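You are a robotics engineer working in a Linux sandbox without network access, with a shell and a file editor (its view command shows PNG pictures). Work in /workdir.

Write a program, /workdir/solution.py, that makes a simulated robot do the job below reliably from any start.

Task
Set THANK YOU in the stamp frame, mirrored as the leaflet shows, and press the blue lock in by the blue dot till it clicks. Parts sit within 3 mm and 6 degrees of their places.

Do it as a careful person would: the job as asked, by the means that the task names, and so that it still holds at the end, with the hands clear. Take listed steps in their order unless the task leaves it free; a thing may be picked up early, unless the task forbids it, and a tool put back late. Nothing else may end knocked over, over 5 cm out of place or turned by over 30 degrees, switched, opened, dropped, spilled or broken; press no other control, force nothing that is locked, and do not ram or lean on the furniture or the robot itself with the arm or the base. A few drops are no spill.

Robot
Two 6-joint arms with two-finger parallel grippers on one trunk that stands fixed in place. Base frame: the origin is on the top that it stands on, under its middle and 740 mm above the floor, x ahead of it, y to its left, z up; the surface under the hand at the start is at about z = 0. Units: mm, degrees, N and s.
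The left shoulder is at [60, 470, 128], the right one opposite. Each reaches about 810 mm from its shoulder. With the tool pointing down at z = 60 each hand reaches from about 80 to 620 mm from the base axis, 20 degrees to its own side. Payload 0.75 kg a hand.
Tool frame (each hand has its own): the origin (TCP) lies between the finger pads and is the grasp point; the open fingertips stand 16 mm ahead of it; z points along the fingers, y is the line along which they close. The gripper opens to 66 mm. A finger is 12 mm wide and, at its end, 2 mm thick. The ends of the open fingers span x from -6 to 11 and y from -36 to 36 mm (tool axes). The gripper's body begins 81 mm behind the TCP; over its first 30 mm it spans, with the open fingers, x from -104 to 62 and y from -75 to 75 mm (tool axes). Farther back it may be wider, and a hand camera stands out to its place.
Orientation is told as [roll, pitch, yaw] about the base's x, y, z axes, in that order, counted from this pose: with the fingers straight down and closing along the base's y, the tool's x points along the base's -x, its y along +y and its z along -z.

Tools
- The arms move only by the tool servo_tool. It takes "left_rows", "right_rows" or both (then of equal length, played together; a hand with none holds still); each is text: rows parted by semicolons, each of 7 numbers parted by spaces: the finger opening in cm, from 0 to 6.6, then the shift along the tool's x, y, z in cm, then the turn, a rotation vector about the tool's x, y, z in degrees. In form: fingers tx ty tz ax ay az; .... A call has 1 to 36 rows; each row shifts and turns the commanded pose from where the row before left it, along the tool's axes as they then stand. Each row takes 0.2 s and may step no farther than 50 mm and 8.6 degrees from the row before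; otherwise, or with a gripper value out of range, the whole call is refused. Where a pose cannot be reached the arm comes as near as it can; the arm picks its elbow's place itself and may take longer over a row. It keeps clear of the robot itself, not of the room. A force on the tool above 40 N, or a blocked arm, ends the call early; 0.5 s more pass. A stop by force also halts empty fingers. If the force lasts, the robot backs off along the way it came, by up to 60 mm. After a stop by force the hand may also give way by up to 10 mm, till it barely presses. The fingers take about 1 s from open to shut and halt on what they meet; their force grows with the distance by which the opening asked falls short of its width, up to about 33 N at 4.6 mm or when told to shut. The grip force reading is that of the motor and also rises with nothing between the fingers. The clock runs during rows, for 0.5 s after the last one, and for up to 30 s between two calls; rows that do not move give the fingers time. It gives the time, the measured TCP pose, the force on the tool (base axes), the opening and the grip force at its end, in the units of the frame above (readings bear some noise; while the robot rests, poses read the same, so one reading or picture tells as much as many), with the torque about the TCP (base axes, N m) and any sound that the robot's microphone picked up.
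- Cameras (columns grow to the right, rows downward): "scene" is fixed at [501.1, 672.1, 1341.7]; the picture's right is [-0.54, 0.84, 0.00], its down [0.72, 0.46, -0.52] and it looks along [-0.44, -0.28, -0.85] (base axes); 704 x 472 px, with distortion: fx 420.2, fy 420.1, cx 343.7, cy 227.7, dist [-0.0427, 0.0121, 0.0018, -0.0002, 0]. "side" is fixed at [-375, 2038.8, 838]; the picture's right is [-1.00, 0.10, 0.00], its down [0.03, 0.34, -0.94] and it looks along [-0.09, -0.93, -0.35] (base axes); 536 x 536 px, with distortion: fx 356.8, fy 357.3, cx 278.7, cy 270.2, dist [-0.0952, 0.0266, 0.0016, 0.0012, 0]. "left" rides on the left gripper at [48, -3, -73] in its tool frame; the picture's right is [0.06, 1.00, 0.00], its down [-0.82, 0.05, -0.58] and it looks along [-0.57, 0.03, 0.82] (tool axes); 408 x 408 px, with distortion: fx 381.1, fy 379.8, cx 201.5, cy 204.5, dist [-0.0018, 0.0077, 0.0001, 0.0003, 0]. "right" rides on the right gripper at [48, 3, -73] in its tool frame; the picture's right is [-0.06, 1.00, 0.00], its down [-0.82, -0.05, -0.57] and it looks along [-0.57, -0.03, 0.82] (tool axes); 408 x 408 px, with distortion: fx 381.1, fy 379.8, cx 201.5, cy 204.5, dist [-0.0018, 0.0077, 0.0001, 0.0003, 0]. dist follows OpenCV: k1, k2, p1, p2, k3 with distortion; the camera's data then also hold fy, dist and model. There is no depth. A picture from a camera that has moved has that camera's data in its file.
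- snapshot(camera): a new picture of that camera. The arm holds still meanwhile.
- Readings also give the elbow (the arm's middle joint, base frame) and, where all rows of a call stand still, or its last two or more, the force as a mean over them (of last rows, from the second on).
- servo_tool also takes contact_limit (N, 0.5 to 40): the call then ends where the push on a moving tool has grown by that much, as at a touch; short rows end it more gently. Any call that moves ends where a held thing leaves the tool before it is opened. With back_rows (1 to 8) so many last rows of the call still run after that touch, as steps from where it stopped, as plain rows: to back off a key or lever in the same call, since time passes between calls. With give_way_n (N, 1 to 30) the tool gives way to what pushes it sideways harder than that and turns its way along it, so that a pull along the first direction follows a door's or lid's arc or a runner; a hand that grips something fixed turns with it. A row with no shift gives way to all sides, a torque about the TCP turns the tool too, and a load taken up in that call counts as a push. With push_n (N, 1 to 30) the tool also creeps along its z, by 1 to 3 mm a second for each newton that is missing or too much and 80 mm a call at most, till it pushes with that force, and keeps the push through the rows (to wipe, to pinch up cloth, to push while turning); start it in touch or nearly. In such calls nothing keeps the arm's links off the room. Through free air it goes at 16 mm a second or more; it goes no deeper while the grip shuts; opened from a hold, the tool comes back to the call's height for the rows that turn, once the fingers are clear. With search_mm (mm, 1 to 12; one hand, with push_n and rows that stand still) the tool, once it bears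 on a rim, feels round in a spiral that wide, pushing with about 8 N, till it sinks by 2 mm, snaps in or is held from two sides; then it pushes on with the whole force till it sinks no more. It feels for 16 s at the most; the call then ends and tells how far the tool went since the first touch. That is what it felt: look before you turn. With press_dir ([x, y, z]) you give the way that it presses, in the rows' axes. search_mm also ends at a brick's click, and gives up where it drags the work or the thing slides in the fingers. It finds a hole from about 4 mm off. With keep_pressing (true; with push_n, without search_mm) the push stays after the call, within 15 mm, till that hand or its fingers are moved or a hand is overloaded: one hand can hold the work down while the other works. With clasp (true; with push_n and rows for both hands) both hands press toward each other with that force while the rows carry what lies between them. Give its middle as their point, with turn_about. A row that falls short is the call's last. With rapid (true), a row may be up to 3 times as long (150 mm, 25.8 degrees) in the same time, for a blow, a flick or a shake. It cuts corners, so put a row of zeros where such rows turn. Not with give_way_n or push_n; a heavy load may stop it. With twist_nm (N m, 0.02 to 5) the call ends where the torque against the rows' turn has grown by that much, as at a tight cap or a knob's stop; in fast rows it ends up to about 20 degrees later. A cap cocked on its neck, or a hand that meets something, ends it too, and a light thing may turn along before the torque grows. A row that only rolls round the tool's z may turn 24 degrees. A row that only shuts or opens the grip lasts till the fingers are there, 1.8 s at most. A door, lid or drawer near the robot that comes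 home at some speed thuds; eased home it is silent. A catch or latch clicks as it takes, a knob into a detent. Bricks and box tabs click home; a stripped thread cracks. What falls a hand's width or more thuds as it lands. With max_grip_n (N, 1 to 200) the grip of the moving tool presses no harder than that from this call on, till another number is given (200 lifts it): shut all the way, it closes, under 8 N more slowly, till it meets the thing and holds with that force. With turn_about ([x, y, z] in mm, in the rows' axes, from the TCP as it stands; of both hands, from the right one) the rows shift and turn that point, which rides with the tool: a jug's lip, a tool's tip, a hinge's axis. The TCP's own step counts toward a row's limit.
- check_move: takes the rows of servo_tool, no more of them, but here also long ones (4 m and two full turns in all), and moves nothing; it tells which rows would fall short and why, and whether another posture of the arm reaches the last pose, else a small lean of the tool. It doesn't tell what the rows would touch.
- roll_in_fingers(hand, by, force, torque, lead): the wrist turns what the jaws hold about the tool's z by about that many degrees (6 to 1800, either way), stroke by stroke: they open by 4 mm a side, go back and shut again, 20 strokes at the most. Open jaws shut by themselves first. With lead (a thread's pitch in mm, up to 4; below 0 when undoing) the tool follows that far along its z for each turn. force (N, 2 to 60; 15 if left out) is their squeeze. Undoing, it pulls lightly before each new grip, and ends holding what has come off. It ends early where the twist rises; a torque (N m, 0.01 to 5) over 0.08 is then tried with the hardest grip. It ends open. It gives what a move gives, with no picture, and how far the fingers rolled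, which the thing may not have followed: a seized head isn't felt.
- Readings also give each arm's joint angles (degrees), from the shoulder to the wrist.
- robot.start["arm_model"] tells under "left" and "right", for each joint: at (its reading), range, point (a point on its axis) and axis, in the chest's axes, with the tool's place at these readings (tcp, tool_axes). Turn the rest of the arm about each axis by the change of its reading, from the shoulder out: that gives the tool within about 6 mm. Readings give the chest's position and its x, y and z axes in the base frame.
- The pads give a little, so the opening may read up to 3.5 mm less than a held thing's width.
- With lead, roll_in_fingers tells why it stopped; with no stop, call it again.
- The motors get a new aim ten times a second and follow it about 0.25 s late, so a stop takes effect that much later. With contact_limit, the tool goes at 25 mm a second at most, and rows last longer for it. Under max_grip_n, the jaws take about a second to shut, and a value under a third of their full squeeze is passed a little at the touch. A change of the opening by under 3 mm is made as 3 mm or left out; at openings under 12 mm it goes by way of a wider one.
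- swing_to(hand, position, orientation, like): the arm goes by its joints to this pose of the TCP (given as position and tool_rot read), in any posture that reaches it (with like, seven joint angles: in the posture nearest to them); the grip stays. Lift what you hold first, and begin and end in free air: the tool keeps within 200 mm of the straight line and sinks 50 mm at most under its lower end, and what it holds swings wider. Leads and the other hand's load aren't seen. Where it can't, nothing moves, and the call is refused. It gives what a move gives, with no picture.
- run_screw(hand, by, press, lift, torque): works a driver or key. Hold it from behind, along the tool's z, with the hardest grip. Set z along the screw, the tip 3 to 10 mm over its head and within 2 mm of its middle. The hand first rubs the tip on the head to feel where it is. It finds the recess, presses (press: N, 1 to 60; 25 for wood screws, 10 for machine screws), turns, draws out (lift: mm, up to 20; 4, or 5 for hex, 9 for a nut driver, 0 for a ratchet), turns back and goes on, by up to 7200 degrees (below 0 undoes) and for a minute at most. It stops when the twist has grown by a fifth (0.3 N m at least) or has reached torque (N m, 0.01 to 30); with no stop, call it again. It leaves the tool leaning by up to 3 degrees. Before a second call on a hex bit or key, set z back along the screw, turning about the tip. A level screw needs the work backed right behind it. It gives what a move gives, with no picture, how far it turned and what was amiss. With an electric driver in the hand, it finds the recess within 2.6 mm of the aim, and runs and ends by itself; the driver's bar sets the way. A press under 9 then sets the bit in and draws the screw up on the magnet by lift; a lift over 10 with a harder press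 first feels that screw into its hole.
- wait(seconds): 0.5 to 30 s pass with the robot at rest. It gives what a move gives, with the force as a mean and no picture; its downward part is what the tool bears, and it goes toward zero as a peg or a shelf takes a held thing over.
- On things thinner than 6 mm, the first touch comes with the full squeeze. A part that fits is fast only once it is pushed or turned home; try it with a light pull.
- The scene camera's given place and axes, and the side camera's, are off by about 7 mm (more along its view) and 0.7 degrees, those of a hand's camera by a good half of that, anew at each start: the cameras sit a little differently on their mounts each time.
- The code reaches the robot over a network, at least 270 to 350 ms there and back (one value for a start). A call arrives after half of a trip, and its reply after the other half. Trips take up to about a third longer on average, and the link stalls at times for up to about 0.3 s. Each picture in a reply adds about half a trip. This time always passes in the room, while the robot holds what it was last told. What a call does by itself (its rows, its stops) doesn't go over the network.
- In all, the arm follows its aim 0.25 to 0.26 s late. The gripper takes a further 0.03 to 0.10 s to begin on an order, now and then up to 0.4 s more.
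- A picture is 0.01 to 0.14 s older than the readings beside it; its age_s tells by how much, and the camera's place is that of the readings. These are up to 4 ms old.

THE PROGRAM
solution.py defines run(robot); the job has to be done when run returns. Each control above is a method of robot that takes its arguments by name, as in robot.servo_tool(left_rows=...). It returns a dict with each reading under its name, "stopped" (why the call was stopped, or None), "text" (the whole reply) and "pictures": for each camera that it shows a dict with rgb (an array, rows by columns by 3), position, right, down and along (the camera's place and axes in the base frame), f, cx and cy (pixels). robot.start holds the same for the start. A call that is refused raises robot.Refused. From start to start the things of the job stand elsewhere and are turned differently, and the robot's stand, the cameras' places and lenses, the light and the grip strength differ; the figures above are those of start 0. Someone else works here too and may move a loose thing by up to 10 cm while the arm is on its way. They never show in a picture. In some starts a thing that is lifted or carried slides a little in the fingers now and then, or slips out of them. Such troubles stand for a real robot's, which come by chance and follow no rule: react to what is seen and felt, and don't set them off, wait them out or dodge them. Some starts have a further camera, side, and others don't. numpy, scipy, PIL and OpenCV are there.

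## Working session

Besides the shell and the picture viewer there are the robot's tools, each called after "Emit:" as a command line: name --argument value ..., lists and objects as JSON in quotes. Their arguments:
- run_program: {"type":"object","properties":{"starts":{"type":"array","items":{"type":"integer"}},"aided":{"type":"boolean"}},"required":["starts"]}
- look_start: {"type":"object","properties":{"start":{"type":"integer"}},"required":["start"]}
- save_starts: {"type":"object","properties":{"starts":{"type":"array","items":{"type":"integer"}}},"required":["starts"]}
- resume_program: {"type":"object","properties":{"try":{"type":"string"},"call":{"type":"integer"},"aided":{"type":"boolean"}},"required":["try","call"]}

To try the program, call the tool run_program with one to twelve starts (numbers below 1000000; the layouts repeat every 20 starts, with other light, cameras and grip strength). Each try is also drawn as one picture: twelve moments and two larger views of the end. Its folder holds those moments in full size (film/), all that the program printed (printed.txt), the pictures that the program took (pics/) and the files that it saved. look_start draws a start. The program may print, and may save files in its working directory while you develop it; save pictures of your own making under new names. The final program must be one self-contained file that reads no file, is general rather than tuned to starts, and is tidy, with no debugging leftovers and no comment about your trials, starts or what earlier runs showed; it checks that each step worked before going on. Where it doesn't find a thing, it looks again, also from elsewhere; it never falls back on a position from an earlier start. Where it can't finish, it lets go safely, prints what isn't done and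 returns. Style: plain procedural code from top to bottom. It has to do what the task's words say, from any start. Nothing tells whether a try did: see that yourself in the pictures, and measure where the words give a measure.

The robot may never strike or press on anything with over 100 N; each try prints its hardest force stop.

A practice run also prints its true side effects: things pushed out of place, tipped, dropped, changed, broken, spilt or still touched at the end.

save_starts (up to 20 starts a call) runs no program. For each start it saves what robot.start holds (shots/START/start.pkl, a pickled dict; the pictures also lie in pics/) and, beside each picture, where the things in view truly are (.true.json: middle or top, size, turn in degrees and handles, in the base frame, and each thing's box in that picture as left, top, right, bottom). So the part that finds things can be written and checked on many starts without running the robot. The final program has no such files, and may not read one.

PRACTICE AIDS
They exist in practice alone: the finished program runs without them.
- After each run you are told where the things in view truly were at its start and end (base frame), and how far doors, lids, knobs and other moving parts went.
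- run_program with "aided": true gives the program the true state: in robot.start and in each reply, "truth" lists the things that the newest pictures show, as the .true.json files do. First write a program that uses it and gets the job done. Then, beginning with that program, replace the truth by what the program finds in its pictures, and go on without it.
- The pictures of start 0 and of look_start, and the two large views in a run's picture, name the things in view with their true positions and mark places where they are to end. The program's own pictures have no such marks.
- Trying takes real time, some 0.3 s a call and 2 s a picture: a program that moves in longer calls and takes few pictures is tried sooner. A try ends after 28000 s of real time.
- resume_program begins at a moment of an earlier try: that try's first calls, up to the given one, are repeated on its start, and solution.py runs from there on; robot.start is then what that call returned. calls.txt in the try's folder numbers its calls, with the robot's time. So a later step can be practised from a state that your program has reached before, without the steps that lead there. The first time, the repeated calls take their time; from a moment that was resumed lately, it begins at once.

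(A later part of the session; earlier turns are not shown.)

```bash
cd /workdir && cat p1*.py p2*.py
```

```text
"""Sets THANK YOU in the stamp frame and presses the blue lock in.

The hand cameras do all the seeing. The arms are calibrated on the frame and its
board, the parts are found by fitting their edges, and each part is then stood
up or handed over as needed, lowered into the channel and slid up to the last.

Lengths are in mm and angles in radians. Poses are 4 x 4 matrices, singly or in
stacks. A part's x runs along the line of type, its y is the letter's up and its
z points out of the printing face. The frame's axes are those of a set letter.
"""
import functools
import itertools
from types import SimpleNamespace

import cv2
import numpy as np
from scipy.optimize import least_squares
from scipy.spatial.transform import Rotation

DEG = np.pi / 180
X, Y, Z = np.eye(3)
CORNERS = np.array(list(itertools.product([-0.5, 0.5], repeat=3)))
INNARDS = np.array(list(itertools.product([-0.4, -0.2, 0, 0.2, 0.4], repeat=3)))

# The parts, in the order in which they are set, starting away from the blue dot.
LINE = ['T', 'H', 'A', 'N', 'K', 'spacer', 'Y', 'O', 'U', 'lock']
LETTER_WIDTHS = dict(T=18, H=20, A=24, N=22, K=19, Y=23, O=25, U=21, E=17, L=16, W=30)
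SIZES = {name: np.array([width, 28.0, 33.0]) for name, width in LETTER_WIDTHS.items()}
SIZES.update(spacer=np.array([12.0, 28.0, 28.0]), lock=np.array([16.0, 28.0, 29.0]),
             unread=np.array([22.0, 28.0, 33.0]))
ARC = np.column_stack([np.cos(np.linspace(0, 2 * np.pi, 33)), np.sin(np.linspace(0, 2 * np.pi, 33))])
# The strokes of the mirrored letters, in a square from -1 to 1.
STROKES = dict(
    A=[[(-1, -1), (0, 1), (1, -1)], [(-0.67, -0.35), (0.67, -0.35)]],
    E=[[(-1, 1), (1, 1), (1, -1), (-1, -1)], [(1, 0), (-0.65, 0)]],
    H=[[(-1, 1), (-1, -1)], [(1, 1), (1, -1)], [(-1, 0), (1, 0)]],
    K=[[(1, 1), (1, -1)], [(-1, 1), (1, -0.2)], [(0.35, 0.19), (-1, -1)]],
    L=[[(1, 1), (1, -1), (-1, -1)]],
    N=[[(-1, 1), (-1, -1), (1, 1), (1, -1)]],
    O=[ARC],
    T=[[(-1, 1), (1, 1)], [(0, 1), (0, -1)]],
    U=[[(-1, 1), *(ARC[16:] * [1, 0.7] - [0, 0.3]), (1, 1)]],
    W=[[(-1, 1), (-0.5, -1), (0, 0.6), (0.5, -1), (1, 1)]],
    Y=[[(-1, 1), (0, 0), (1, 1)], [(0, 0), (0, -1)]])
INK_HEIGHT, INK_RELIEF = 18.6, 1.9
BEVEL = 0.25
BOARD_SIZE = np.array([540.0, 280.0, 12.0])
FRAME_SIZE = np.array([230.0, 52.0, 26.0])
LEAFLET_SIZE = np.array([590.0, 100.0, 300.0])
LEAFLET_LEAN = 33 * DEG
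CHANNEL_SIZE = np.array([201.2, 28.5, 14.5])
DOT_X = -108.9
BOARD_TOP = BOARD_SIZE[2]
FRAME_TOP = BOARD_TOP + FRAME_SIZE[2]
CHANNEL_FLOOR = FRAME_TOP - CHANNEL_SIZE[2]
PARTS_TOP = 58.0
ENTRY_GAP = 7.0
ENTRY_HEIGHT = CHANNEL_SIZE[2] + 4

# The arms.
SIDE = dict(left=1, right=-1)
UPPER_ARM, FOREARM, WRIST_TO_TCP = np.hypot(300, 60), 300.0, 200.0
ELBOW_KINK = np.arctan2(60, 300)
TOOL_DOWN = np.diag([-1.0, 1.0, -1.0, 1.0])
WIDE_OPEN = 66.0
FINGER_ROOM = 6.5
PAD_GIVE = 0.9
FINGERTIP = np.array([3.3, 0.0, 16.0])
# Cross-sections of a finger: the tool's z, its span in x, and its span in y beyond half the opening.
FINGER_SECTIONS = [(16, (-1.6, 8.3), (0, 2.1)), (-30, (-17.5, 18), (4.2, 20.4)), (-60, (-30, 27), (6, 27))]
# The gripper's rail, motor, camera and wrist, as opposite corners in the tool's axes.
HAND_BOXES = [((-32, -78, -104), (26, 78, -76)), ((-104, -24, -135), (-30, 24, -84)),
              ((36, -16, -100), (64, 16, -64)), ((-36, -32, -230), (36, 32, -104))]
PARKED = np.array([0, -15, 105, 0, 90, 0]) * DEG
JOINT_SLACK = np.array([0.8, 1.6, 1.4, 0.8, 0.9, 0.8]) * DEG


# ---------------------------------------------------------------- geometry

def make_pose(rotation=np.eye(3), position=(0, 0, 0)):
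    rotation, position = np.asarray(rotation, float), np.asarray(position, float)
    pose = np.zeros(np.broadcast_shapes(rotation.shape[:-2], position.shape[:-1]) + (4, 4))
    pose[..., :3, :3], pose[..., :3, 3], pose[..., 3, 3] = rotation, position, 1
    return pose


def shift(vector):
    return make_pose(position=vector)


def turn(axis, angle=1.0):
    """The pose that turns about an axis, or by a rotation vector."""
    vector = np.asarray(axis) * np.asarray(angle)[..., None]
    matrices = Rotation.from_rotvec(vector.reshape(-1, 3)).as_matrix()
    return make_pose(matrices.reshape(vector.shape + (3,)))


def invert(pose):
    back = np.swapaxes(pose[..., :3, :3], -1, -2)
    return make_pose(back, -(back @ pose[..., :3, 3:])[..., 0])


def carry(pose, points):
    """Points given in a pose's axes, in the axes that the pose is given in."""
    return points @ np.swapaxes(pose[..., :3, :3], -1, -2) + pose[..., None, :3, 3]


def nudge(pose, step):
    """A pose shifted and turned on the spot by six numbers in the base's axes."""
    rotation = turn(step[..., 3:6])[..., :3, :3] @ pose[..., :3, :3]
    return make_pose(rotation, pose[..., :3, 3] + step[..., :3])


def difference(pose, origin):
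    """The step that nudges origin to pose."""
    rotation = pose[..., :3, :3] @ np.swapaxes(origin[..., :3, :3], -1, -2)
    vector = Rotation.from_matrix(rotation.reshape(-1, 3, 3)).as_rotvec()
    return np.concatenate([pose[..., :3, 3] - origin[..., :3, 3],
                           vector.reshape(rotation.shape[:-1])], -1)


def length(vector):
    return np.linalg.norm(vector, axis=-1)


def unit(vector):
    return vector / (length(vector)[..., None] + 1e-12)


def ramp(value, low, high):
    """0 at low, 1 at high."""
    return np.clip((value - low) / (high - low), 0, 1)


def grid(*axes):
    return np.array(list(itertools.product(*axes)), float)


def box_distance(points, pose, size):
    """How far points lie outside a box; negative inside."""
    beyond = np.abs((points - pose[:3, 3]) @ pose[:3, :3]) - size / 2
    return length(np.maximum(beyond, 0)) + np.minimum(beyond.max(-1), 0)


def box_turns():
    """The turns that leave the spacer or the lock looking the same."""
    halves = [turn(Z, 0), turn(Z, np.pi), turn(X, np.pi), turn(Y, np.pi)]
    return np.array(halves + [half @ turn(X, np.pi / 2) for half in halves])


def nearest_turn(pose, turns, other):
    """Of the poses that the turns give, the one most like another."""
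    return (pose @ turns)[length(difference(pose @ turns, other)[:, 3:]).argmin()]


def slot(name):
    """A part's place in the frame's axes, with the line tight against the channel's far end."""
    before = sum(SIZES[other][0] for other in LINE[:LINE.index(name)])
    width, _, height = SIZES[name]
    return shift([CHANNEL_SIZE[0] / 2 - before - width / 2, 0, FRAME_SIZE[2] / 2 - CHANNEL_SIZE[2] + height / 2])


# ---------------------------------------------------------------- kinematics

def shoulder(hand):
    return np.array([60.0, 470.0 * SIDE[hand], 128.0])


def forward(hand, joints):
    swing, lift, elbow, twist, bend, roll = np.moveaxis(joints, -1, 0)
    upper = turn(Z, swing) @ turn(Y, lift + ELBOW_KINK)
    fore = turn(Z, swing) @ turn(Y, lift + elbow)
    tool = fore @ turn(Z, twist) @ turn(Y, bend) @ turn(Z, roll)
    tool[..., :3, 3] = (shoulder(hand) + UPPER_ARM * upper[..., :3, 2]
                        + FOREARM * fore[..., :3, 2] + WRIST_TO_TCP * tool[..., :3, 2])
    return tool


def inverse(hand, tool):
    """Joint angles with the elbow up; the arm is stretched where the pose is too far."""
    wrist = tool[..., :3, 3] - WRIST_TO_TCP * tool[..., :3, 2] - shoulder(hand)
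    cosine = (length(wrist) ** 2 - UPPER_ARM ** 2 - FOREARM ** 2) / (2 * UPPER_ARM * FOREARM)
    fold = np.arccos(np.clip(cosine, -1, 1))
    swing = np.arctan2(wrist[..., 1], wrist[..., 0])
    lift = (np.arctan2(length(wrist[..., :2]), wrist[..., 2])
            - np.arctan2(FOREARM * np.sin(fold), UPPER_ARM + FOREARM * np.cos(fold)))
    rest = turn(Y, -lift - fold) @ turn(Z, -swing) @ tool
    return np.stack([swing, lift - ELBOW_KINK, fold + ELBOW_KINK,
                     np.arctan2(rest[..., 1, 2], rest[..., 0, 2]),
                     np.arccos(np.clip(rest[..., 2, 2], -1, 1)),
                     np.arctan2(rest[..., 2, 1], -rest[..., 2, 0])], -1)


def gravity_loads(joints):
    """How gravity loads the shoulder, the elbow and the two joints after it, each on a scale of about 1."""
    _, lift, elbow, twist, bend, _ = np.moveaxis(joints, -1, 0)
    upper, fore = np.sin(lift + ELBOW_KINK), np.sin(lift + elbow)
    tool = np.cos(lift + elbow) * np.cos(twist) * np.sin(bend) + fore * np.cos(bend)
    return np.stack([0.6 * upper + 0.36 * fore + 0.1 * tool - 0.8, 0.9 * fore + 0.25 * tool - 0.8,
                     np.sin(twist) * np.sin(bend), tool], -1)


def joint_errors(joints, calibration):
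    """How far the joints truly stand from their readings: offsets, and sag under gravity."""
    errors = np.broadcast_to(calibration[:6], joints.shape).copy()
    errors[..., 1:5] += gravity_loads(joints) * calibration[6:10]
    return errors


def friction_band(joints):
    """Reading minus command lies in a band: its middle and half width. A joint turns only at the band's edge."""
    loads = gravity_loads(joints)
    middle = np.array([0, 1.44, 0.48, 0.07, -0.06, 0]) + loads[..., :1] * [0, 1.6, 0, 0, 0, 0] + loads[..., 3:] * [0, 0, 0, 0, 0.3, 0]
    half = np.array([0.17, 1.2, 0.48, 0.22, 0.19, 0.21]) + loads[..., :1] * [0, 0.7, 0, 0, 0, 0]
    return middle * DEG, half * DEG


def true_pose(arm, joints):
    return forward(arm.hand, joints + joint_errors(joints, arm.calibration))


def joints_for(arm, tool):
    joints = inverse(arm.hand, tool)
    return joints - joint_errors(joints - joint_errors(joints, arm.calibration), arm.calibration)


def nominal_mount(hand):
    side = SIDE[hand]
    return shift([47.8, -3 * side, -73.7]) @ turn(Z, (90 - 3.45 * side) * DEG) @ turn(X, -35.1 * DEG)


def camera_mount(arm):
    return nudge(nominal_mount(arm.hand), arm.calibration[10:])


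def strain(joints):
    """A cost that grows toward the limits of the joints and is infinite beyond them.
    With the arm stretched, the joints' friction reads as a force that can stop a move."""
    low = np.array([-120, -45, 26, -95, 15, -169]) * DEG
    high = np.array([120, 80, 140, 95, 119, 169]) * DEG
    margin = np.minimum(joints - low, high - joints) / (np.array([10, 10, 22, 50, 12, 15]) * DEG)
    stretched = ramp(joints[..., 2], 46 * DEG, 28 * DEG) ** 2
    return np.where((margin > 0).all(-1), (np.clip(1 - margin, 0, 1) ** 2).sum(-1) + 2.5 * stretched, np.inf)


# ---------------------------------------------------------------- clearance

def box_surface(low, high, spacing):
    low, high = np.array(low, float), np.array(high, float)
    points = grid(*[np.linspace(a, b, int((b - a) / spacing) + 2) for a, b in zip(low, high)])
    return points[((points == low) | (points == high)).any(1)]


def box_corners(boxes):
    return np.vstack([grid(*zip(low, high)) for low, high in boxes])


def finger_points(opening):
    points = []
    for side in (-1, 1):
        tip, middle, root = finger_corners(opening, side).reshape(3, 4, 3)
        rings = [tip + (middle - tip) * part for part in (0, 0.13, 0.27, 0.45, 0.7, 1)] + [(middle + root) / 2, root]
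        points += rings + [(ring[:2].mean(0), ring[2:].mean(0)) for ring in rings[2:]]
    return np.vstack(points)


@functools.cache
def finger_outline():
    """The fingertips as seen along the line on which they close."""
    tip, middle, _ = finger_corners(0, 1).reshape(3, 4, 3)[:, :2] * [1, 0, 1]
    return np.linspace(tip, middle, 31).reshape(-1, 3)


@functools.cache
def body_points():
    points = np.vstack([box_surface(low, high, 26) for low, high in HAND_BOXES[:3]])
    return np.vstack([points[points[:, 2] > -120], box_surface(*HAND_BOXES[3], 70)])


def slab(top):
    return shift([300, 0, top - 100]), np.array([3000, 3000, 200])


def leaflet_box(world):
    return world.leaflet @ shift(LEAFLET_SIZE * [0, 0.5, 0.5]), LEAFLET_SIZE


def frame_boxes(world):
    """The frame's four walls, its floor and its stops."""
    solids = [([0, side * 20.1, 0], [230, 11.8, 26]) for side in (-1, 1)] + [([side * 107.8, 0, 0], [14.4, 52, 26]) for side in (-1, 1)]
    solids += [([0, 0, -7.25], [230, 52, 11.5]), ([0, 0, -9], [252, 30, 8]), ([0, 0, -9], [30, 74, 8])]
    return [(world.frame @ shift(middle), np.array(size)) for middle, size in solids]


def line_boxes(world):
    return [(world.frame @ slot(name), SIZES[name]) for name in LINE[:world.count]]


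def part_boxes(world, skip=None):
    return [(thing.pose, thing.size) for thing in world.things if thing is not skip] + line_boxes(world)


def obstacles(world, skip=None):
    """The boxes that a hand keeps clear of, as poses and sizes. At first it stays high and near."""
    trunk = (shift([-20, 0, 500]), np.array([140, 140, 1000]))
    if world.leaflet is None:
        return [trunk, slab(90), (shift([1060, 0, 0]), np.array([1000, 2000, 1000]))]
    return [trunk, slab(0), leaflet_box(world), (world.board, BOARD_SIZE)] + frame_boxes(world) + part_boxes(world, skip)


def clearance(tools, points, boxes):
    """The least distance, up to 30 mm, from points that ride on each tool pose to the boxes."""
    middle = (points.min(0) + points.max(0)) / 2
    radius = length(points - middle).max()
    middles = carry(tools, middle[None])[:, 0]
    gaps = np.full(len(tools), 30.0)
    for pose, size in boxes:
        near = box_distance(middles, pose, size) < radius + 30
        if near.any():
            local = carry((invert(pose) @ tools[near]).astype(np.float32), points.astype(np.float32))
            beyond = np.abs(local) - (size / 2).astype(np.float32)
            gaps[near] = np.minimum(gaps[near], beyond.max(-1).min(-1))
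    return gaps


def hand_points(arm):
    """The gripper with whatever it holds."""
    points = [finger_points(arm.width), body_points()]
    if arm.held is not None:
        points.append(carry(arm.grip, CORNERS * arm.held.size))
    return np.vstack(points)


# ---------------------------------------------------------------- moving

def listen(world, reply):
    sounds = [line for line in reply['text'].splitlines() if line.startswith('heard')]
    world.clicked |= any('snap' in sound or 'click' in sound for sound in sounds)
    return reply


def closing_axis(grip):
    return np.abs(grip[1, :3]).argmax()


def holding(arm):
    return arm.held is not None and arm.width > arm.held.size[closing_axis(arm.grip)] - 5


def note_reply(world, reply):
    world.reply = listen(world, reply)
    for arm in world.arms:
        rotation = Rotation.from_euler('xyz', reply[arm.hand + '_tool_rot'], degrees=True).as_matrix()
        arm.reading = make_pose(rotation, reply[arm.hand + '_position']) @ TOOL_DOWN
        arm.joints = inverse(arm.hand, arm.reading)
        if holding(arm):
            world.last_seen[arm.held.name] = world.last_held[arm.held.name] = arm.reading @ arm.grip
        arm.width = float(np.clip(reply[arm.hand + '_gripper_width'], 0, WIDE_OPEN))


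def send(world, arm, control, **arguments):
    """Calls one of the robot's controls. False if the move was refused, or ended early and reset the command."""
    try:
        note_reply(world, control(**arguments))
    except world.robot.Refused:
        arm.rows = np.inf
        return False
    if world.reply['stopped'] or 'out of reach' in world.reply['text']:
        arm.command, arm.rows = arm.joints, np.inf
        return False
    return True


def whereabouts(arm):
    """The tool's true pose. The skew is how its last picture's pose differed from its reading."""
    return true_pose(arm, inverse(arm.hand, nudge(arm.reading, arm.skew)))


def effort(hand, path):
    """How many rows each step of a path through joint space needs."""
    poses = forward(hand, path)
    steps = difference(poses[1:], poses[:-1])
    return np.maximum(length(steps[:, :3]) / 47, length(steps[:, 3:]) / (8.2 * DEG)) + 1e-6


def play(world, arm, commands):
    """Runs through commanded joint angles, a row or more each. False if the robot ended the move early."""
    path = np.vstack([arm.command, commands])
    counts = np.ceil(effort(arm.hand, path)).astype(int)
    pieces = [np.linspace(start, end, count + 1)[1:] for start, end, count in zip(path, commands, counts)]
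    poses = forward(arm.hand, np.vstack([arm.command, *pieces]))
    steps = difference(invert(poses[:-1]) @ poses[1:], np.eye(4)) / [10, 10, 10, DEG, DEG, DEG]
    rows = [' '.join(f'{value:.4f}' for value in [arm.opening / 10, *step]) for step in steps]
    for first in range(0, len(rows), 36):
        if not send(world, arm, world.robot.servo_tool, **{arm.hand + '_rows': ';'.join(rows[first:first + 36])}):
            return False
    arm.command, arm.rows = commands[-1], arm.rows + len(rows)
    return True


def drive(world, arm, path):
    """Takes the readings along a path. Each joint is led across its friction band a row before it has to turn,
    and one that is stuck beyond the band keeps some of that further lead for its first few degrees."""
    path = np.vstack([arm.joints, path])
    middle, half = friction_band(path)
    lead = arm.command - arm.joints + middle[0]
    senses = [np.clip(lead / half[0], -1, 1)]
    stuck = np.clip(lead - senses[0] * half[0], -0.5 * DEG, 0.5 * DEG)
    for step in np.diff(path, axis=0):
        senses.append(np.clip(senses[-1] + step / (0.05 * DEG), -1, 1))
    senses = np.array(senses[1:] + senses[-1:])
    further = stuck * (stuck * senses > 0) * np.exp(-np.abs(path - path[0]) / (2 * DEG))
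    return play(world, arm, path - middle + senses * half + further)


def set_fingers(world, arm, opening):
    arm.opening = opening
    play(world, arm, arm.command[None])


def swing(world, arm, joints):
    """Goes to joint angles by an absolute command. Rows are relative, so their errors add up until the next swing."""
    tool = forward(arm.hand, joints)
    angles = Rotation.from_matrix((tool @ TOOL_DOWN)[:3, :3]).as_euler('xyz', degrees=True)
    if send(world, arm, world.robot.swing_to, hand=arm.hand, position=tool[:3, 3].tolist(), orientation=angles.tolist(),
            like=list(world.reply[arm.hand + '_joint angles'])):
        arm.command, arm.rows = joints, 0


def route(world, arm, goal):
    """A path through joint space to the goal, arched as high as it takes to stay clear of everything."""
    parts = np.linspace(0, 1, 61)[:, None]
    boxes, points, best = obstacles(world, arm.held) + [slab(PARTS_TOP)], hand_points(arm), None
    for lift, elbow in [(0, 0), (-5, 0), (-12, 6), (-22, 16), (-35, 35)]:
        arch = np.sqrt(np.abs(np.sin(np.pi * parts))) * np.array([0, lift, elbow, 0, 0, 0]) * DEG
        path = arm.joints + parts * (goal - arm.joints) + arch
        gaps = clearance(true_pose(arm, path), points, boxes)
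        if best is None or gaps.min() > best[0]:
            best = gaps.min(), path
        if gaps.min() >= min(gaps[0], gaps[-1], 24) - 2:
            break
    progress = np.r_[0, np.cumsum(1.08 * effort(arm.hand, best[1]))]
    pace = np.r_[0.5, np.ones(int(progress[-1])), 0.5, 0.15]
    marks = np.cumsum(pace) / pace.sum() * progress[-1]
    return np.column_stack([np.interp(marks, progress, angles) for angles in best[1].T])


def move_joints(world, arm, joints):
    """A move through free air, which begins by parking the other arm."""
    other = world.arms[arm is world.arms[0]]
    if np.abs(joints - PARKED).max() > 1e-6 and np.abs(other.joints - PARKED).max() > 8 * DEG:
        move_joints(world, other, PARKED)
    arm.skew = np.zeros(6)
    for _ in range(3):
        if arm.rows > 120:
            swing(world, arm, arm.joints - [0, 3 * DEG, 0, 0, 0, 0])
        if drive(world, arm, route(world, arm, joints)) and (np.abs(arm.joints - joints) < JOINT_SLACK).all():
            return
        arm.rows = np.inf


def travel(world, arm, tool):
    move_joints(world, arm, joints_for(arm, tool))


def glide(world, arm, tool, pace=8.0):
    """A straight move at a pace in mm a row."""
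    here = whereabouts(arm)
    way = difference(tool, here)
    count = int(max(length(way[:3]) / pace, length(way[3:]) / (4 * DEG))) + 1
    parts = np.cumsum(np.r_[np.ones(count), 0.3]) / (count + 0.3)
    readings = forward(arm.hand, joints_for(arm, nudge(here, way * parts[:, None])))
    return drive(world, arm, inverse(arm.hand, nudge(readings, -arm.skew)))


def tip_miss(arm, tool):
    """How the fingertips are shifted and turned from where a tool pose would put them, in the tool's axes."""
    return difference(invert(tool @ shift(FINGERTIP)) @ whereabouts(arm) @ shift(FINGERTIP), np.eye(4))


def place_tool(world, arm, tool, tolerances):
    """Glides to a pose and corrects what friction leaves over, until the fingertips are within
    tolerance along each of the tool's axes. False if something is in the way."""
    for _ in range(4):
        if not glide(world, arm, tool):
            return False
        miss = tip_miss(arm, tool)
        if length(miss[:3]) > 8:
            return False
        if (np.abs(miss) < [*tolerances, *[1.5 * DEG] * 3]).all():
            break
    return True


def rise(world, arm, direction=Z):
    """Draws the hand straight out until it and its load are above all the parts."""
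    here = whereabouts(arm)
    way = (PARTS_TOP + 12 - carry(here, hand_points(arm))[:, 2].min()) / direction[2]
    return way < 8 or glide(world, arm, shift(direction * way) @ here, pace=12)


def look(world, arm):
    shot = listen(world, world.robot.snapshot(camera=arm.hand))['pictures'][arm.hand]
    view = make_view(arm, shot, arm.width)
    arm.skew = difference(forward(arm.hand, view.joints), arm.reading)
    read_colours(view)
    return view
```

```bash
cd /workdir && cat p3.py p4.py
```

```text
# ---------------------------------------------------------------- pictures

def make_view(arm, shot, opening):
    """A picture with its joint angles, its colour channels and blurred copies for edge finding."""
    camera = make_pose(np.array([shot['right'], shot['down'], shot['along']]).T, shot['position'])
    rgb = shot['rgb'].astype(np.float32)
    red, green, blue = np.moveaxis(rgb, -1, 0)
    opponent = np.dstack([rgb.mean(2), 1.2 * (red - blue), 3 * (green - (red + blue) / 2)])
    logs = np.log(cv2.GaussianBlur(rgb, (0, 0), 1.0) + 6)
    tints = np.dstack([logs.mean(2), logs[..., 0] - logs[..., 2],
                       logs[..., 1] - (logs[..., 0] + logs[..., 2]) / 2])
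    view = SimpleNamespace(arm=arm, opening=opening, shape=rgb.shape[:2], tints=tints,
                           glare=ramp(cv2.GaussianBlur(red, (0, 0), 1.0), 212, 232),
                           joints=inverse(arm.hand, camera @ invert(nominal_mount(arm.hand))),
                           focal=np.array([shot['f'], shot.get('fy', shot['f'])]),
                           centre=np.array([shot['cx'], shot['cy']]),
                           sharp=cv2.GaussianBlur(opponent, (0, 0), 0.9),
                           soft=cv2.GaussianBlur(opponent, (0, 0), 1.8))
    aim_view(view)
    return view


def aim_view(view):
    """Places the view's camera by the arm's calibration and masks the fingers."""
    view.tool = true_pose(view.arm, view.joints)
    view.camera = view.tool @ camera_mount(view.arm)
    fingers = [carry(view.tool, finger_corners(view.opening, side)) for side in (-1, 1)]
    view.free = ~cover(view, fingers, 4)


def read_colours(view):
    """Maps of the materials, from the tints as they differ from the board's grey."""
    light, warmth, green = np.moveaxis(view.tints - view.arm.grey, -1, 0)
    plain = view.free & (warmth < 0.15) & (warmth > -0.5)
    view.light = light - np.median(light[plain if plain.sum() > 2000 else view.free])
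    warmest = np.clip(cv2.dilate(warmth * view.free, np.ones((15, 15), np.uint8)), 0.22, 0.65)
    view.warm = ramp(warmth / np.minimum(warmest, 0.45), 0.3, 0.65) * ramp(green - 0.28 * warmest, 0.03, 0)
    view.vivid = ramp(warmth, 0.2, 0.32)
    view.yellow = (warmth > 0.25) & (green > 0.3 * warmth) & (view.light > -0.8)
    view.wood = view.warm * ramp(green, 0.01, 0.05)
    view.pink = view.warm * ramp(view.light, -0.55, -0.3) * ramp(warmth, 0.65, 0.52)
    view.blue = ramp(warmth, -0.5, -0.8)
    view.white = ramp(np.abs(warmth), 0.3, 0.18)
    view.grey = ramp(warmth, -0.24, -0.12) * ramp(warmth, 0.35, 0.2)


def seen_from(view, pose):
    """The same view in the axes of a pose."""
    return SimpleNamespace(**{**vars(view), 'camera': invert(pose) @ view.camera})


def project(view, points):
    local = (points - view.camera[:3, 3]) @ view.camera[:3, :3]
    return local[..., :2] / np.maximum(local[..., 2:], 1) * view.focal + view.centre


def backproject(view, pixels, height):
    rays = np.concatenate([(pixels - view.centre) / view.focal, np.ones_like(pixels[..., :1])], -1)
    rays = rays @ view.camera[:3, :3].T
    return view.camera[:3, 3] + rays * (height - view.camera[2, 3]) / np.minimum(rays[..., 2:], -0.05)


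def disc(radius):
    return cv2.getStructuringElement(cv2.MORPH_ELLIPSE, (2 * round(radius) + 1,) * 2)


def cover(view, solids, margin):
    """The pixels that convex solids, given by their corners, cover. They are cut off just before the lens."""
    mask = np.zeros(view.shape, np.uint8)
    for corners in solids:
        ahead = (corners - view.camera[:3, 3]) @ view.camera[:3, 2:3] - 12
        front = ahead[:, 0] > 0
        if front.any():
            parts = ahead[front, None] / (ahead[front, None] - ahead[~front])
            cuts = corners[front, None] + parts * (corners[~front] - corners[front, None])
            pixels = project(view, np.vstack([corners[front], cuts.reshape(-1, 3)]))
            cv2.fillConvexPoly(mask, cv2.convexHull(np.round(pixels.clip(-30000, 30000)).astype(np.int32)), 1)
    return cv2.dilate(mask, disc(margin)) > 0


def depth_map(view, boxes):
    """How far the view reaches in each pixel before it meets a box or a finger."""
    depth = np.where(view.free, 5000, 0).astype(np.float32)
    for pose, size in boxes:
        rows, columns = np.nonzero(cover(view, [carry(pose, CORNERS * size)], 0))
        eye = invert(pose) @ view.camera
        rays = np.column_stack([(np.column_stack([columns, rows]) - view.centre) / view.focal, np.ones(len(rows))])
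        rays = rays @ eye[:3, :3].T + 1e-9
        entry = ((-np.sign(rays) * size / 2 - eye[:3, 3]) / rays).max(1)
        depth[rows, columns] = np.minimum(depth[rows, columns], entry)
    return cv2.erode(depth, np.ones((3, 3), np.uint8))


def in_sight(view, depth, points):
    reach = sample(depth, project(view, points), cv2.BORDER_CONSTANT, cv2.INTER_NEAREST)
    distance = (points - view.camera[:3, 3]) @ view.camera[:3, 2]
    return (distance > 10) & (distance < reach + 5)


def sample(image, pixels, border=cv2.BORDER_REPLICATE, method=cv2.INTER_LINEAR):
    rows = pixels.reshape(len(pixels), -1, 2).astype(np.float32)
    values = cv2.remap(image.astype(np.float32, copy=False), rows, None, method, borderMode=border)
    return values.reshape(pixels.shape[:-1] + image.shape[2:])


def inside(mask, pixels):
    return sample(mask, pixels, cv2.BORDER_CONSTANT) > 0.5


# ---------------------------------------------------------------- edge models

def edge_line(start, end, spacing, faces, outward, contrast=0):
    """Samples along an edge. Each holds its point, its stretch of the edge, the normals of the two faces that
    meet there, the way out of the material, 1 where the material is the darker side, and its relief."""
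    start, end = np.asarray(start, float), np.asarray(end, float)
    count = max(1, round(length(end - start) / spacing))
    step = (end - start) / count
    return [[start + (k + 0.5) * step, step, *faces, outward, [contrast, 0, 0]] for k in range(count)]


def box_edges(size, spacing, bevel=0.0):
    edges = []
    for axis, first, second in itertools.product(range(3), (-1, 1), (-1, 1)):
        along, one, other = np.roll(np.eye(3), -axis, 0) * [[1], [first], [second]]
        middle, half = (one + other) * (size / 2 - bevel), along * (size / 2 - 1)
        edges += edge_line(middle - half, middle + half, spacing, (one, other), one + other)
    return edges


def loop_edges(points, height, spacing):
    """The edges of a flat marking whose outline runs anticlockwise."""
    points = np.column_stack([points, np.full(len(points), height)])
    return [edge for start, end in zip(points, np.roll(points, -1, 0))
            for edge in edge_line(start, end, spacing, (Z, Z), np.cross(end - start, Z))]


def frame_edges():
    angles = np.linspace(0, 2 * np.pi, 10, endpoint=False)
    dot = np.column_stack([DOT_X + 3.7 * np.cos(angles), 3.7 * np.sin(angles)])
    mouth = np.array([[1, 1], [-1, 1], [-1, -1], [1, -1]]) * [102.1, 15.6]
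    top = FRAME_SIZE[2] / 2
    return np.array(box_edges(FRAME_SIZE, 5) + loop_edges(dot, top, 5) + loop_edges(mouth, top, 7))


@functools.cache
def ink_picture(letter):
    """A letter's face at 8 pixels a mm, with y growing along the rows."""
    picture = np.zeros((257, 257), np.uint8)
    for stroke in STROKES[letter]:
        points = np.array(stroke) * [LETTER_WIDTHS[letter] / 2 - 4.1, 9.55] * 8 + 128
        cv2.polylines(picture, [np.round(points).astype(np.int32)], False, 1, 25)
    return picture


@functools.cache
def part_edges(name, spacing):
    edges = box_edges(SIZES[name], spacing, BEVEL)
    if name in STROKES:
        for contour in cv2.findContours(ink_picture(name), cv2.RETR_LIST, cv2.CHAIN_APPROX_NONE)[0]:
            outline = np.column_stack([(contour[::-1, 0] - 128) / 8, np.full(len(contour), INK_HEIGHT)])
            along = unit(np.roll(outline, -4, 0) - np.roll(outline, 4, 0)) * spacing / 2
            edges += [[point, step, Z, Z, np.cross(step, Z), [1, INK_RELIEF, 0]]
                      for point, step in list(zip(outline, along))[::4 * spacing]]
    return np.array(edges)


def finger_corners(opening, side):
    """The corners of a finger's cross-sections in the tool's axes, from the tip back."""
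    corners = [[x, y + opening / 2, z] for z, xs, ys in FINGER_SECTIONS for y in ys for x in xs]
    return np.array(corners) * [1, side, 1]


def finger_edges(opening):
    edges = []
    for side in (-1, 1):
        corners = finger_corners(opening, side)
        for start, end, part, outward in [(0, 1, 1, -side * Y), (0, 4, 0.6, -side * Y), (3, 7, 0.4, X)]:
            end = corners[start] + part * (corners[end] - corners[start])
            edges += edge_line(corners[start], end, 1.2, (-Z, -Z), outward, 1)
    return np.array(edges)


# ---------------------------------------------------------------- edge fitting

def match_edges(view, edges, poses, stretch, reach, depth, material):
    """Looks across each edge sample of each pose for the picture's edge, about reach pixels away.
    Gives its offset, how sure it is, the sample's weight and how the offset follows the pose."""
    point, along, one, other, outward, contrast = np.moveaxis(edges, 1, 0)
    axes = np.swapaxes(poses[:, :3, :3], 1, 2)
    local = point * np.column_stack([stretch, np.ones((len(poses), 2))])[:, None]
    ray = (axes @ (view.camera[:3, 3] - poses[:, :3, 3])[..., None])[:, None, :, 0] - local
    local = local - Z * (contrast[:, 1] * ((ray * outward).sum(-1) > 0))[..., None]
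    distance = length(ray)
    facing = np.stack([(ray * one).sum(-1), (ray * other).sum(-1)]) / distance
    outline = facing.min(0) < 0
    plane = np.cross(ray, along)
    plane = plane * np.sign((plane * outward).sum(-1))[..., None] @ axes
    arm = local @ axes
    points = arm + poses[:, None, :3, 3]
    pixels = project(view, points)
    across = plane @ view.camera[:3, :2]
    scale = view.focal.mean() / np.maximum((points - view.camera[:3, 3]) @ view.camera[:3, 2], 1)
    gradient = unit(plane) * (scale * length(plane) / (length(across) + 1e-9))[..., None]
    slope = np.concatenate([gradient, np.cross(arm, gradient),
                            ((gradient * axes[:, None, 0]).sum(-1) * point[:, 0])[..., None]], -1)
    weight = scale * length(plane) / distance * in_sight(view, depth, points)
    weight *= np.where(outline, facing.max(0) > 0, 0.6 * ramp(facing.min(0) - 0.08 * contrast[:, 1], 0.1, 0.3))

    pitch = max(0.8, reach / 3)
    offsets = np.arange(-8, 9) * pitch if reach > 1.3 else np.arange(-5, 6) * pitch
    line = pixels[:, :, None] + unit(across)[:, :, None] * offsets[:, None]
    colours = sample(view.soft if pitch > 1.5 else view.sharp, line)
    change = colours[:, :, 2:] - colours[:, :, :-2]
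    strength = length(change) / (colours[..., 0].mean(-1, keepdims=True) + 25) / np.sqrt(pitch)
    before, peak, after = strength[..., :-2], strength[..., 1:-1], strength[..., 2:]
    sure = peak ** 2 / (peak ** 2 + 0.08 ** 2) * (peak >= before) * (peak > after)
    sure *= (contrast[:, :1] == 0) | (change[:, :, 1:-1, 0] > 0)
    if material is not None:
        within = sample(material, line)
        mirroring = ramp(facing.max(0), 0.4, 0.3)[..., None]
        sure *= np.where(outline[..., None], np.maximum(within[..., :-4], mirroring) * ramp(within[..., 4:], 1.15, 0.75), 1)
    offset = offsets[2:-2] + pitch * np.clip((after - before) / (4 * peak - 2 * before - 2 * after + 1e-9), -0.5, 0.5)
    best = (sure * np.exp(-0.5 * (offset / reach) ** 2)).argmax(-1)[..., None]
    return np.take_along_axis(offset, best, -1)[..., 0], np.take_along_axis(sure, best, -1)[..., 0], weight, slope


def fit_edges(view, edges, starts, spread, reaches, depth, material=None, stretch=None):
    """Pulls each starting pose onto the picture's edges, within a spread of shift, turn and stretch.
    The score tells how much of the edges in view was found, and seen how many pixels that is."""
    poses = starts
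    stretch = first_stretch = np.ones(len(starts)) if stretch is None else stretch
    prior = 1 / np.maximum(spread, 1e-5) ** 2 * np.ones((len(starts), 7))
    for reach in reaches:
        offset, sure, weight, slope = match_edges(view, edges, poses, stretch, reach, depth, material)
        moved = np.column_stack([difference(poses, starts), stretch - first_stretch])
        step = np.zeros_like(moved)
        for width in (2 * reach, 0.7 * reach):
            miss = offset - (slope @ step[..., None])[..., 0]
            trust = 0.2 * weight * sure / (1 + (miss / width) ** 2) ** 2 / reach ** 2
            weighted = np.swapaxes(slope * trust[..., None], 1, 2)
            information = weighted @ slope
            step = np.linalg.solve(information + prior[:, None] * np.eye(7),
                                   weighted @ offset[..., None] - (prior * moved)[..., None])[..., 0]
        poses, stretch = nudge(poses, step), stretch + step[:, 6]
    miss = offset - (slope @ step[..., None])[..., 0]
    seen = weight.sum(1)
    score = (weight * sure * np.exp(-0.5 * (miss / reaches[-1]) ** 2)).sum(1) / (seen + 10)
    return SimpleNamespace(poses=poses, stretch=stretch, score=score, seen=seen, information=information)


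# ---------------------------------------------------------------- viewpoints

def viewpoint(world, arms, target, distance, direction=Z, roll=None, leeway=20 * DEG):
    """The arm and tool pose that best see a point from about a direction, and from a distance or somewhat farther."""
    angles = grid([0, 12, 24, 36, 48, 60], np.arange(0, 360, 30))[11:] * DEG
    tilts = turn(Z, angles[:, 1]) @ turn(Y, angles[:, 0]) @ turn(Z, -angles[:, 1])
    off = np.arccos(np.clip(tilts[:, :3, 2] @ unit(np.asarray(direction, float)), -1, 1))
    tilts, off = tilts[off < 2.5 * leeway], off[off < 2.5 * leeway]
    spins, farther = grid(np.arange(0, 360, 20) * DEG, [1, 1.2, 1.45]).T
    stands = turn(Z, spins) @ shift(Z * distance * farther[:, None]) @ turn(X, np.pi)
    cameras = (shift(target) @ tilts[:, None] @ stands).reshape(-1, 4, 4)
    sight_cost = ((off[:, None] / leeway) ** 2 + 5 * (farther - 1)).ravel()
    points = np.vstack([finger_points(WIDE_OPEN), body_points()])
    options = []
    for arm in arms:
        tools = cameras @ invert(camera_mount(arm))
        joints = joints_for(arm, tools)
        cost = strain(joints) + sight_cost + 1.0 * (np.abs(arm.joints - PARKED).max() < 8 * DEG)
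        cost += 0.3 * np.abs(joints - arm.joints).max(1) if roll is None else 3 * np.abs(joints[:, 5] - roll)
        cost[(tools[:, 2, :3] @ points.T).min(1) + tools[:, 2, 3] < PARTS_TOP + 14] = np.inf
        order = np.argsort(cost)[:min(300, np.isfinite(cost).sum())]
        order = order[clearance(tools[order], points, obstacles(world)) > 14]
        options += [(cost[k], arm, tools[k]) for k in order[:1]]
    return min(options, key=lambda option: option[0])[1:] if options else None


def look_at(world, arms, target, distance, **wishes):
    """Takes a picture of a point. None if no camera can get there."""
    found = viewpoint(world, arms, target, distance, **wishes)
    if found is None:
        return None
    found[0].opening = WIDE_OPEN
    travel(world, *found)
    return look(world, found[0])


# ---------------------------------------------------------------- calibration

def landmark_poses(values):
    """The frame and the board, from their x, y and heading."""
    heights = BOARD_TOP + FRAME_SIZE[2] / 2, BOARD_TOP / 2
    return [shift([x, y, z]) @ turn(Z, heading) for (x, y, heading), z in zip(values[32:].reshape(2, 3), heights)]


def predict_sightings(world, values, sightings):
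    """Where landmarks would have been measured, were the calibration's values the true ones."""
    places, predicted = landmark_poses(values), np.zeros((len(sightings), 4, 4))
    for index, arm in enumerate(world.arms):
        mine = [k for k, sighting in enumerate(sightings) if sighting.hand == arm.hand]
        if mine:
            trial = SimpleNamespace(hand=arm.hand, calibration=values[16 * index:16 * index + 16])
            tools = true_pose(trial, np.array([sightings[k].joints for k in mine]))
            landmarks = np.array([[*places, tool][sightings[k].landmark] for k, tool in zip(mine, tools)])
            cameras = np.array([sightings[k].camera for k in mine])
            predicted[mine] = cameras @ invert(tools @ camera_mount(trial)) @ landmarks
    return predicted


def solve_calibration(world):
    """Fits both arms' joint errors and camera mounts, and the places of frame and board, to all sightings."""
    arm_spread = np.r_[np.array([1.3, 1.3, 1.3, 3, 3, 3, 1, 0.8, 0.7, 0.5]) * DEG, 3, 3, 4.5, [0.3 * DEG] * 3]
    measured = np.array([sighting.pose for sighting in world.sightings])
    roots = np.array([sighting.root for sighting in world.sightings])

    def misses(values):
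        errors = (roots @ difference(predict_sightings(world, values, world.sightings), measured)[..., None])[..., 0]
        errors /= (1 + (errors ** 2).sum(1, keepdims=True) / 16) ** 0.25
        frame, board = landmark_poses(values)
        seat = difference(invert(board) @ frame, shift(-75 * Y) @ turn(Z, world.frame_turn))[[0, 1, 5]] / [5, 5, 2 * DEG]
        return np.r_[errors.ravel(), values[:32] / np.tile(arm_spread, 2), seat]

    scale = np.r_[arm_spread, arm_spread, [10, 10, 2 * DEG] * 2]
    solution = least_squares(misses, world.values, x_scale=scale, max_nfev=15, ftol=1e-4)
    world.values = solution.x
    world.covariance = np.linalg.inv(solution.jac.T @ solution.jac + np.diag(0.01 / scale ** 2))
    world.frame, world.board = landmark_poses(world.values)
    for index, arm in enumerate(world.arms):
        arm.calibration = world.values[16 * index:16 * index + 16]


def add_sighting(world, view, landmark, fit, best):
    """Keeps a measured pose of the frame (0), the board (1) or the fingers (2), with its certainty."""
    information = fit.information[best][:6, :6]
    play_in_arm = np.diag(np.r_[[0.5] * 3, [0.1 * DEG] * 3] ** 2) * (0.2 if landmark == 2 else 1)
    values, vectors = np.linalg.eigh(np.linalg.solve(np.eye(6) + information @ play_in_arm, information))
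    world.sightings.append(SimpleNamespace(hand=view.arm.hand, joints=view.joints, camera=view.camera, landmark=landmark,
                                           pose=fit.poses[best], root=np.sqrt(np.maximum(values, 0))[:, None] * vectors.T))


def sight_fingers(world, view):
    starts = view.tool @ shift(grid([-5, 0, 5], [-5, 0, 5], [-8, -3, 3, 8]))
    spread = np.r_[6, 6, 6, [0.4 * DEG] * 3, 0]
    fit = fit_edges(view, finger_edges(view.opening), starts, spread, [10, 7, 5, 3, 2, 1, 1], np.full(view.shape, 5000.0))
    if fit.score.max() > 0.75:
        add_sighting(world, view, 2, fit, fit.score.argmax())


def sight_landmark(world, view, landmark):
    """Finds the frame or the board about where the calibration so far expects it, and improves that."""
    sighting = SimpleNamespace(hand=view.arm.hand, joints=view.joints, camera=view.camera, landmark=landmark)
    draws = world.random.multivariate_normal(world.values, 2 * world.covariance, 80, method='cholesky')
    starts = np.vstack([predict_sightings(world, values, [sighting]) for values in [world.values, *draws]])
    spread = np.r_[difference(starts, starts[0]).std(0) + np.r_[[2] * 3, [0.5 * DEG] * 3], 0]
    edges, material = (frame_edges(), view.warm) if landmark == 0 else (np.array(box_edges(BOARD_SIZE, 12)), view.grey)
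    fit = fit_edges(view, edges, starts, spread, [10, 7, 5, 3, 2, 1.3, 1, 1], depth_map(view, []), material)
    best = (fit.score * np.sqrt(fit.seen)).argmax()
    if fit.score[best] < (0.4, 0.3)[landmark] or fit.seen[best] < 150:
        return False
    add_sighting(world, view, landmark, fit, best)
    solve_calibration(world)
    aim_view(view)
    return True


def learn_grey(world, view):
    board = cover(view, [carry(world.board, CORNERS * BOARD_SIZE * [0.95, 0.9, 1])], 0) & view.free & (view.warm < 0.5)
    if board.sum() > 20000:
        view.arm.greys.append(np.median(view.tints[board], 0))
        view.arm.grey = np.median(view.arm.greys, 0)
        read_colours(view)


def detect_frame(view):
    """The fit of a long brown box with a blue dot at one end, and the best pose's index, or None."""
    brown = (view.warm > 0.5) & (view.light < -0.15) & (view.wood < 0.5) & view.free
    spots = grid(*[np.arange(6, side, 12) for side in view.shape[::-1]])
    spots = backproject(view, spots[inside(brown, spots)], FRAME_TOP) - Z * FRAME_SIZE[2] / 2
    if not len(spots):
        return None
    poses = (shift(spots)[:, None] @ turn(Z, np.arange(0, 180, 6) * DEG)).reshape(-1, 4, 4)[:30000]
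    within = sample(brown, project(view, carry(poses, grid(np.linspace(-105, 105, 11), [-16, 16], [13])))).mean(1)
    around = sample(brown, project(view, carry(poses, np.vstack([grid(np.linspace(-100, 100, 5), [-45, 45], [0]),
                                                                 grid([-132, 132], [-15, 15], [0])])))).mean(1)
    starts = poses[np.argsort(around - within)[:60]]
    starts = np.vstack([starts, starts @ turn(Z, np.pi)])
    spread = np.r_[20, 20, 15, 4 * DEG, 4 * DEG, 10 * DEG, 0]
    fit = fit_edges(view, frame_edges(), starts, spread, [10, 7, 5, 3, 2, 1.3, 1, 1], depth_map(view, []), view.warm)
    dots = sample(view.blue, project(view, carry(fit.poses, np.array([[DOT_X, 0, FRAME_SIZE[2] / 2]]))))[:, 0]
    merit = fit.score * (dots > 0.2) * (fit.seen > 350)
    return (fit, merit.argmax()) if merit.max() > 0.4 else None


def find_frame(world):
    """Searches the table from high up for the frame, and starts the calibration from it."""
    for x, y in grid([300, 400, 200], [0, 120, -120, 240, -240]):
        view = look_at(world, world.arms[:1] if y >= 0 else world.arms[1:], [x, y, 0], 340)
        if view is None:
            continue
        view.arm.grey = np.median(view.tints[view.free], 0)
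        read_colours(view)
        found = detect_frame(view)
        if found:
            frame = found[0].poses[found[1]]
            heading = np.arctan2(frame[1, 0], frame[0, 0])
            world.frame_turn = 0 if frame[0, 1] > 0 else np.pi
            board = frame @ turn(Z, world.frame_turn) @ shift(75 * Y)
            world.values = np.r_[np.zeros(32), frame[:2, 3], heading, board[:2, 3], heading + world.frame_turn]
            world.sightings = []
            add_sighting(world, view, 0, *found)
            solve_calibration(world)
            return True
    return False


def calibrate(world):
    """Each camera looks at the frame with the wrist turned many ways. False if it was mostly not seen."""
    for arm in world.arms:
        seen, side = 0, SIDE[arm.hand]
        for roll, along, lean in [(0, 0, (0, 0)), (-70, 40, (-1, 0)), (-140, 0, (0, 1)), (-30, 60, (1, 1)),
                                  (40, -20, (-1, 1)), (90, 60, (0, -1)), (150, 10, (-1, 1))]:
            target = world.frame[:3, 3] + Y * along * side
            direction = [0.55 * lean[0], 0.55 * lean[1] * side, 1]
            view = look_at(world, [arm], target, 220 if seen > 1 else 290, direction=direction, roll=roll * side * DEG)
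            if view is None:
                continue
            learn_grey(world, view)
            sight_fingers(world, view)
            if sight_landmark(world, view, 0):
                seen += 1
                if seen > 1:
                    sight_landmark(world, view, 1)
        if seen < 4:
            return False
    return True
```

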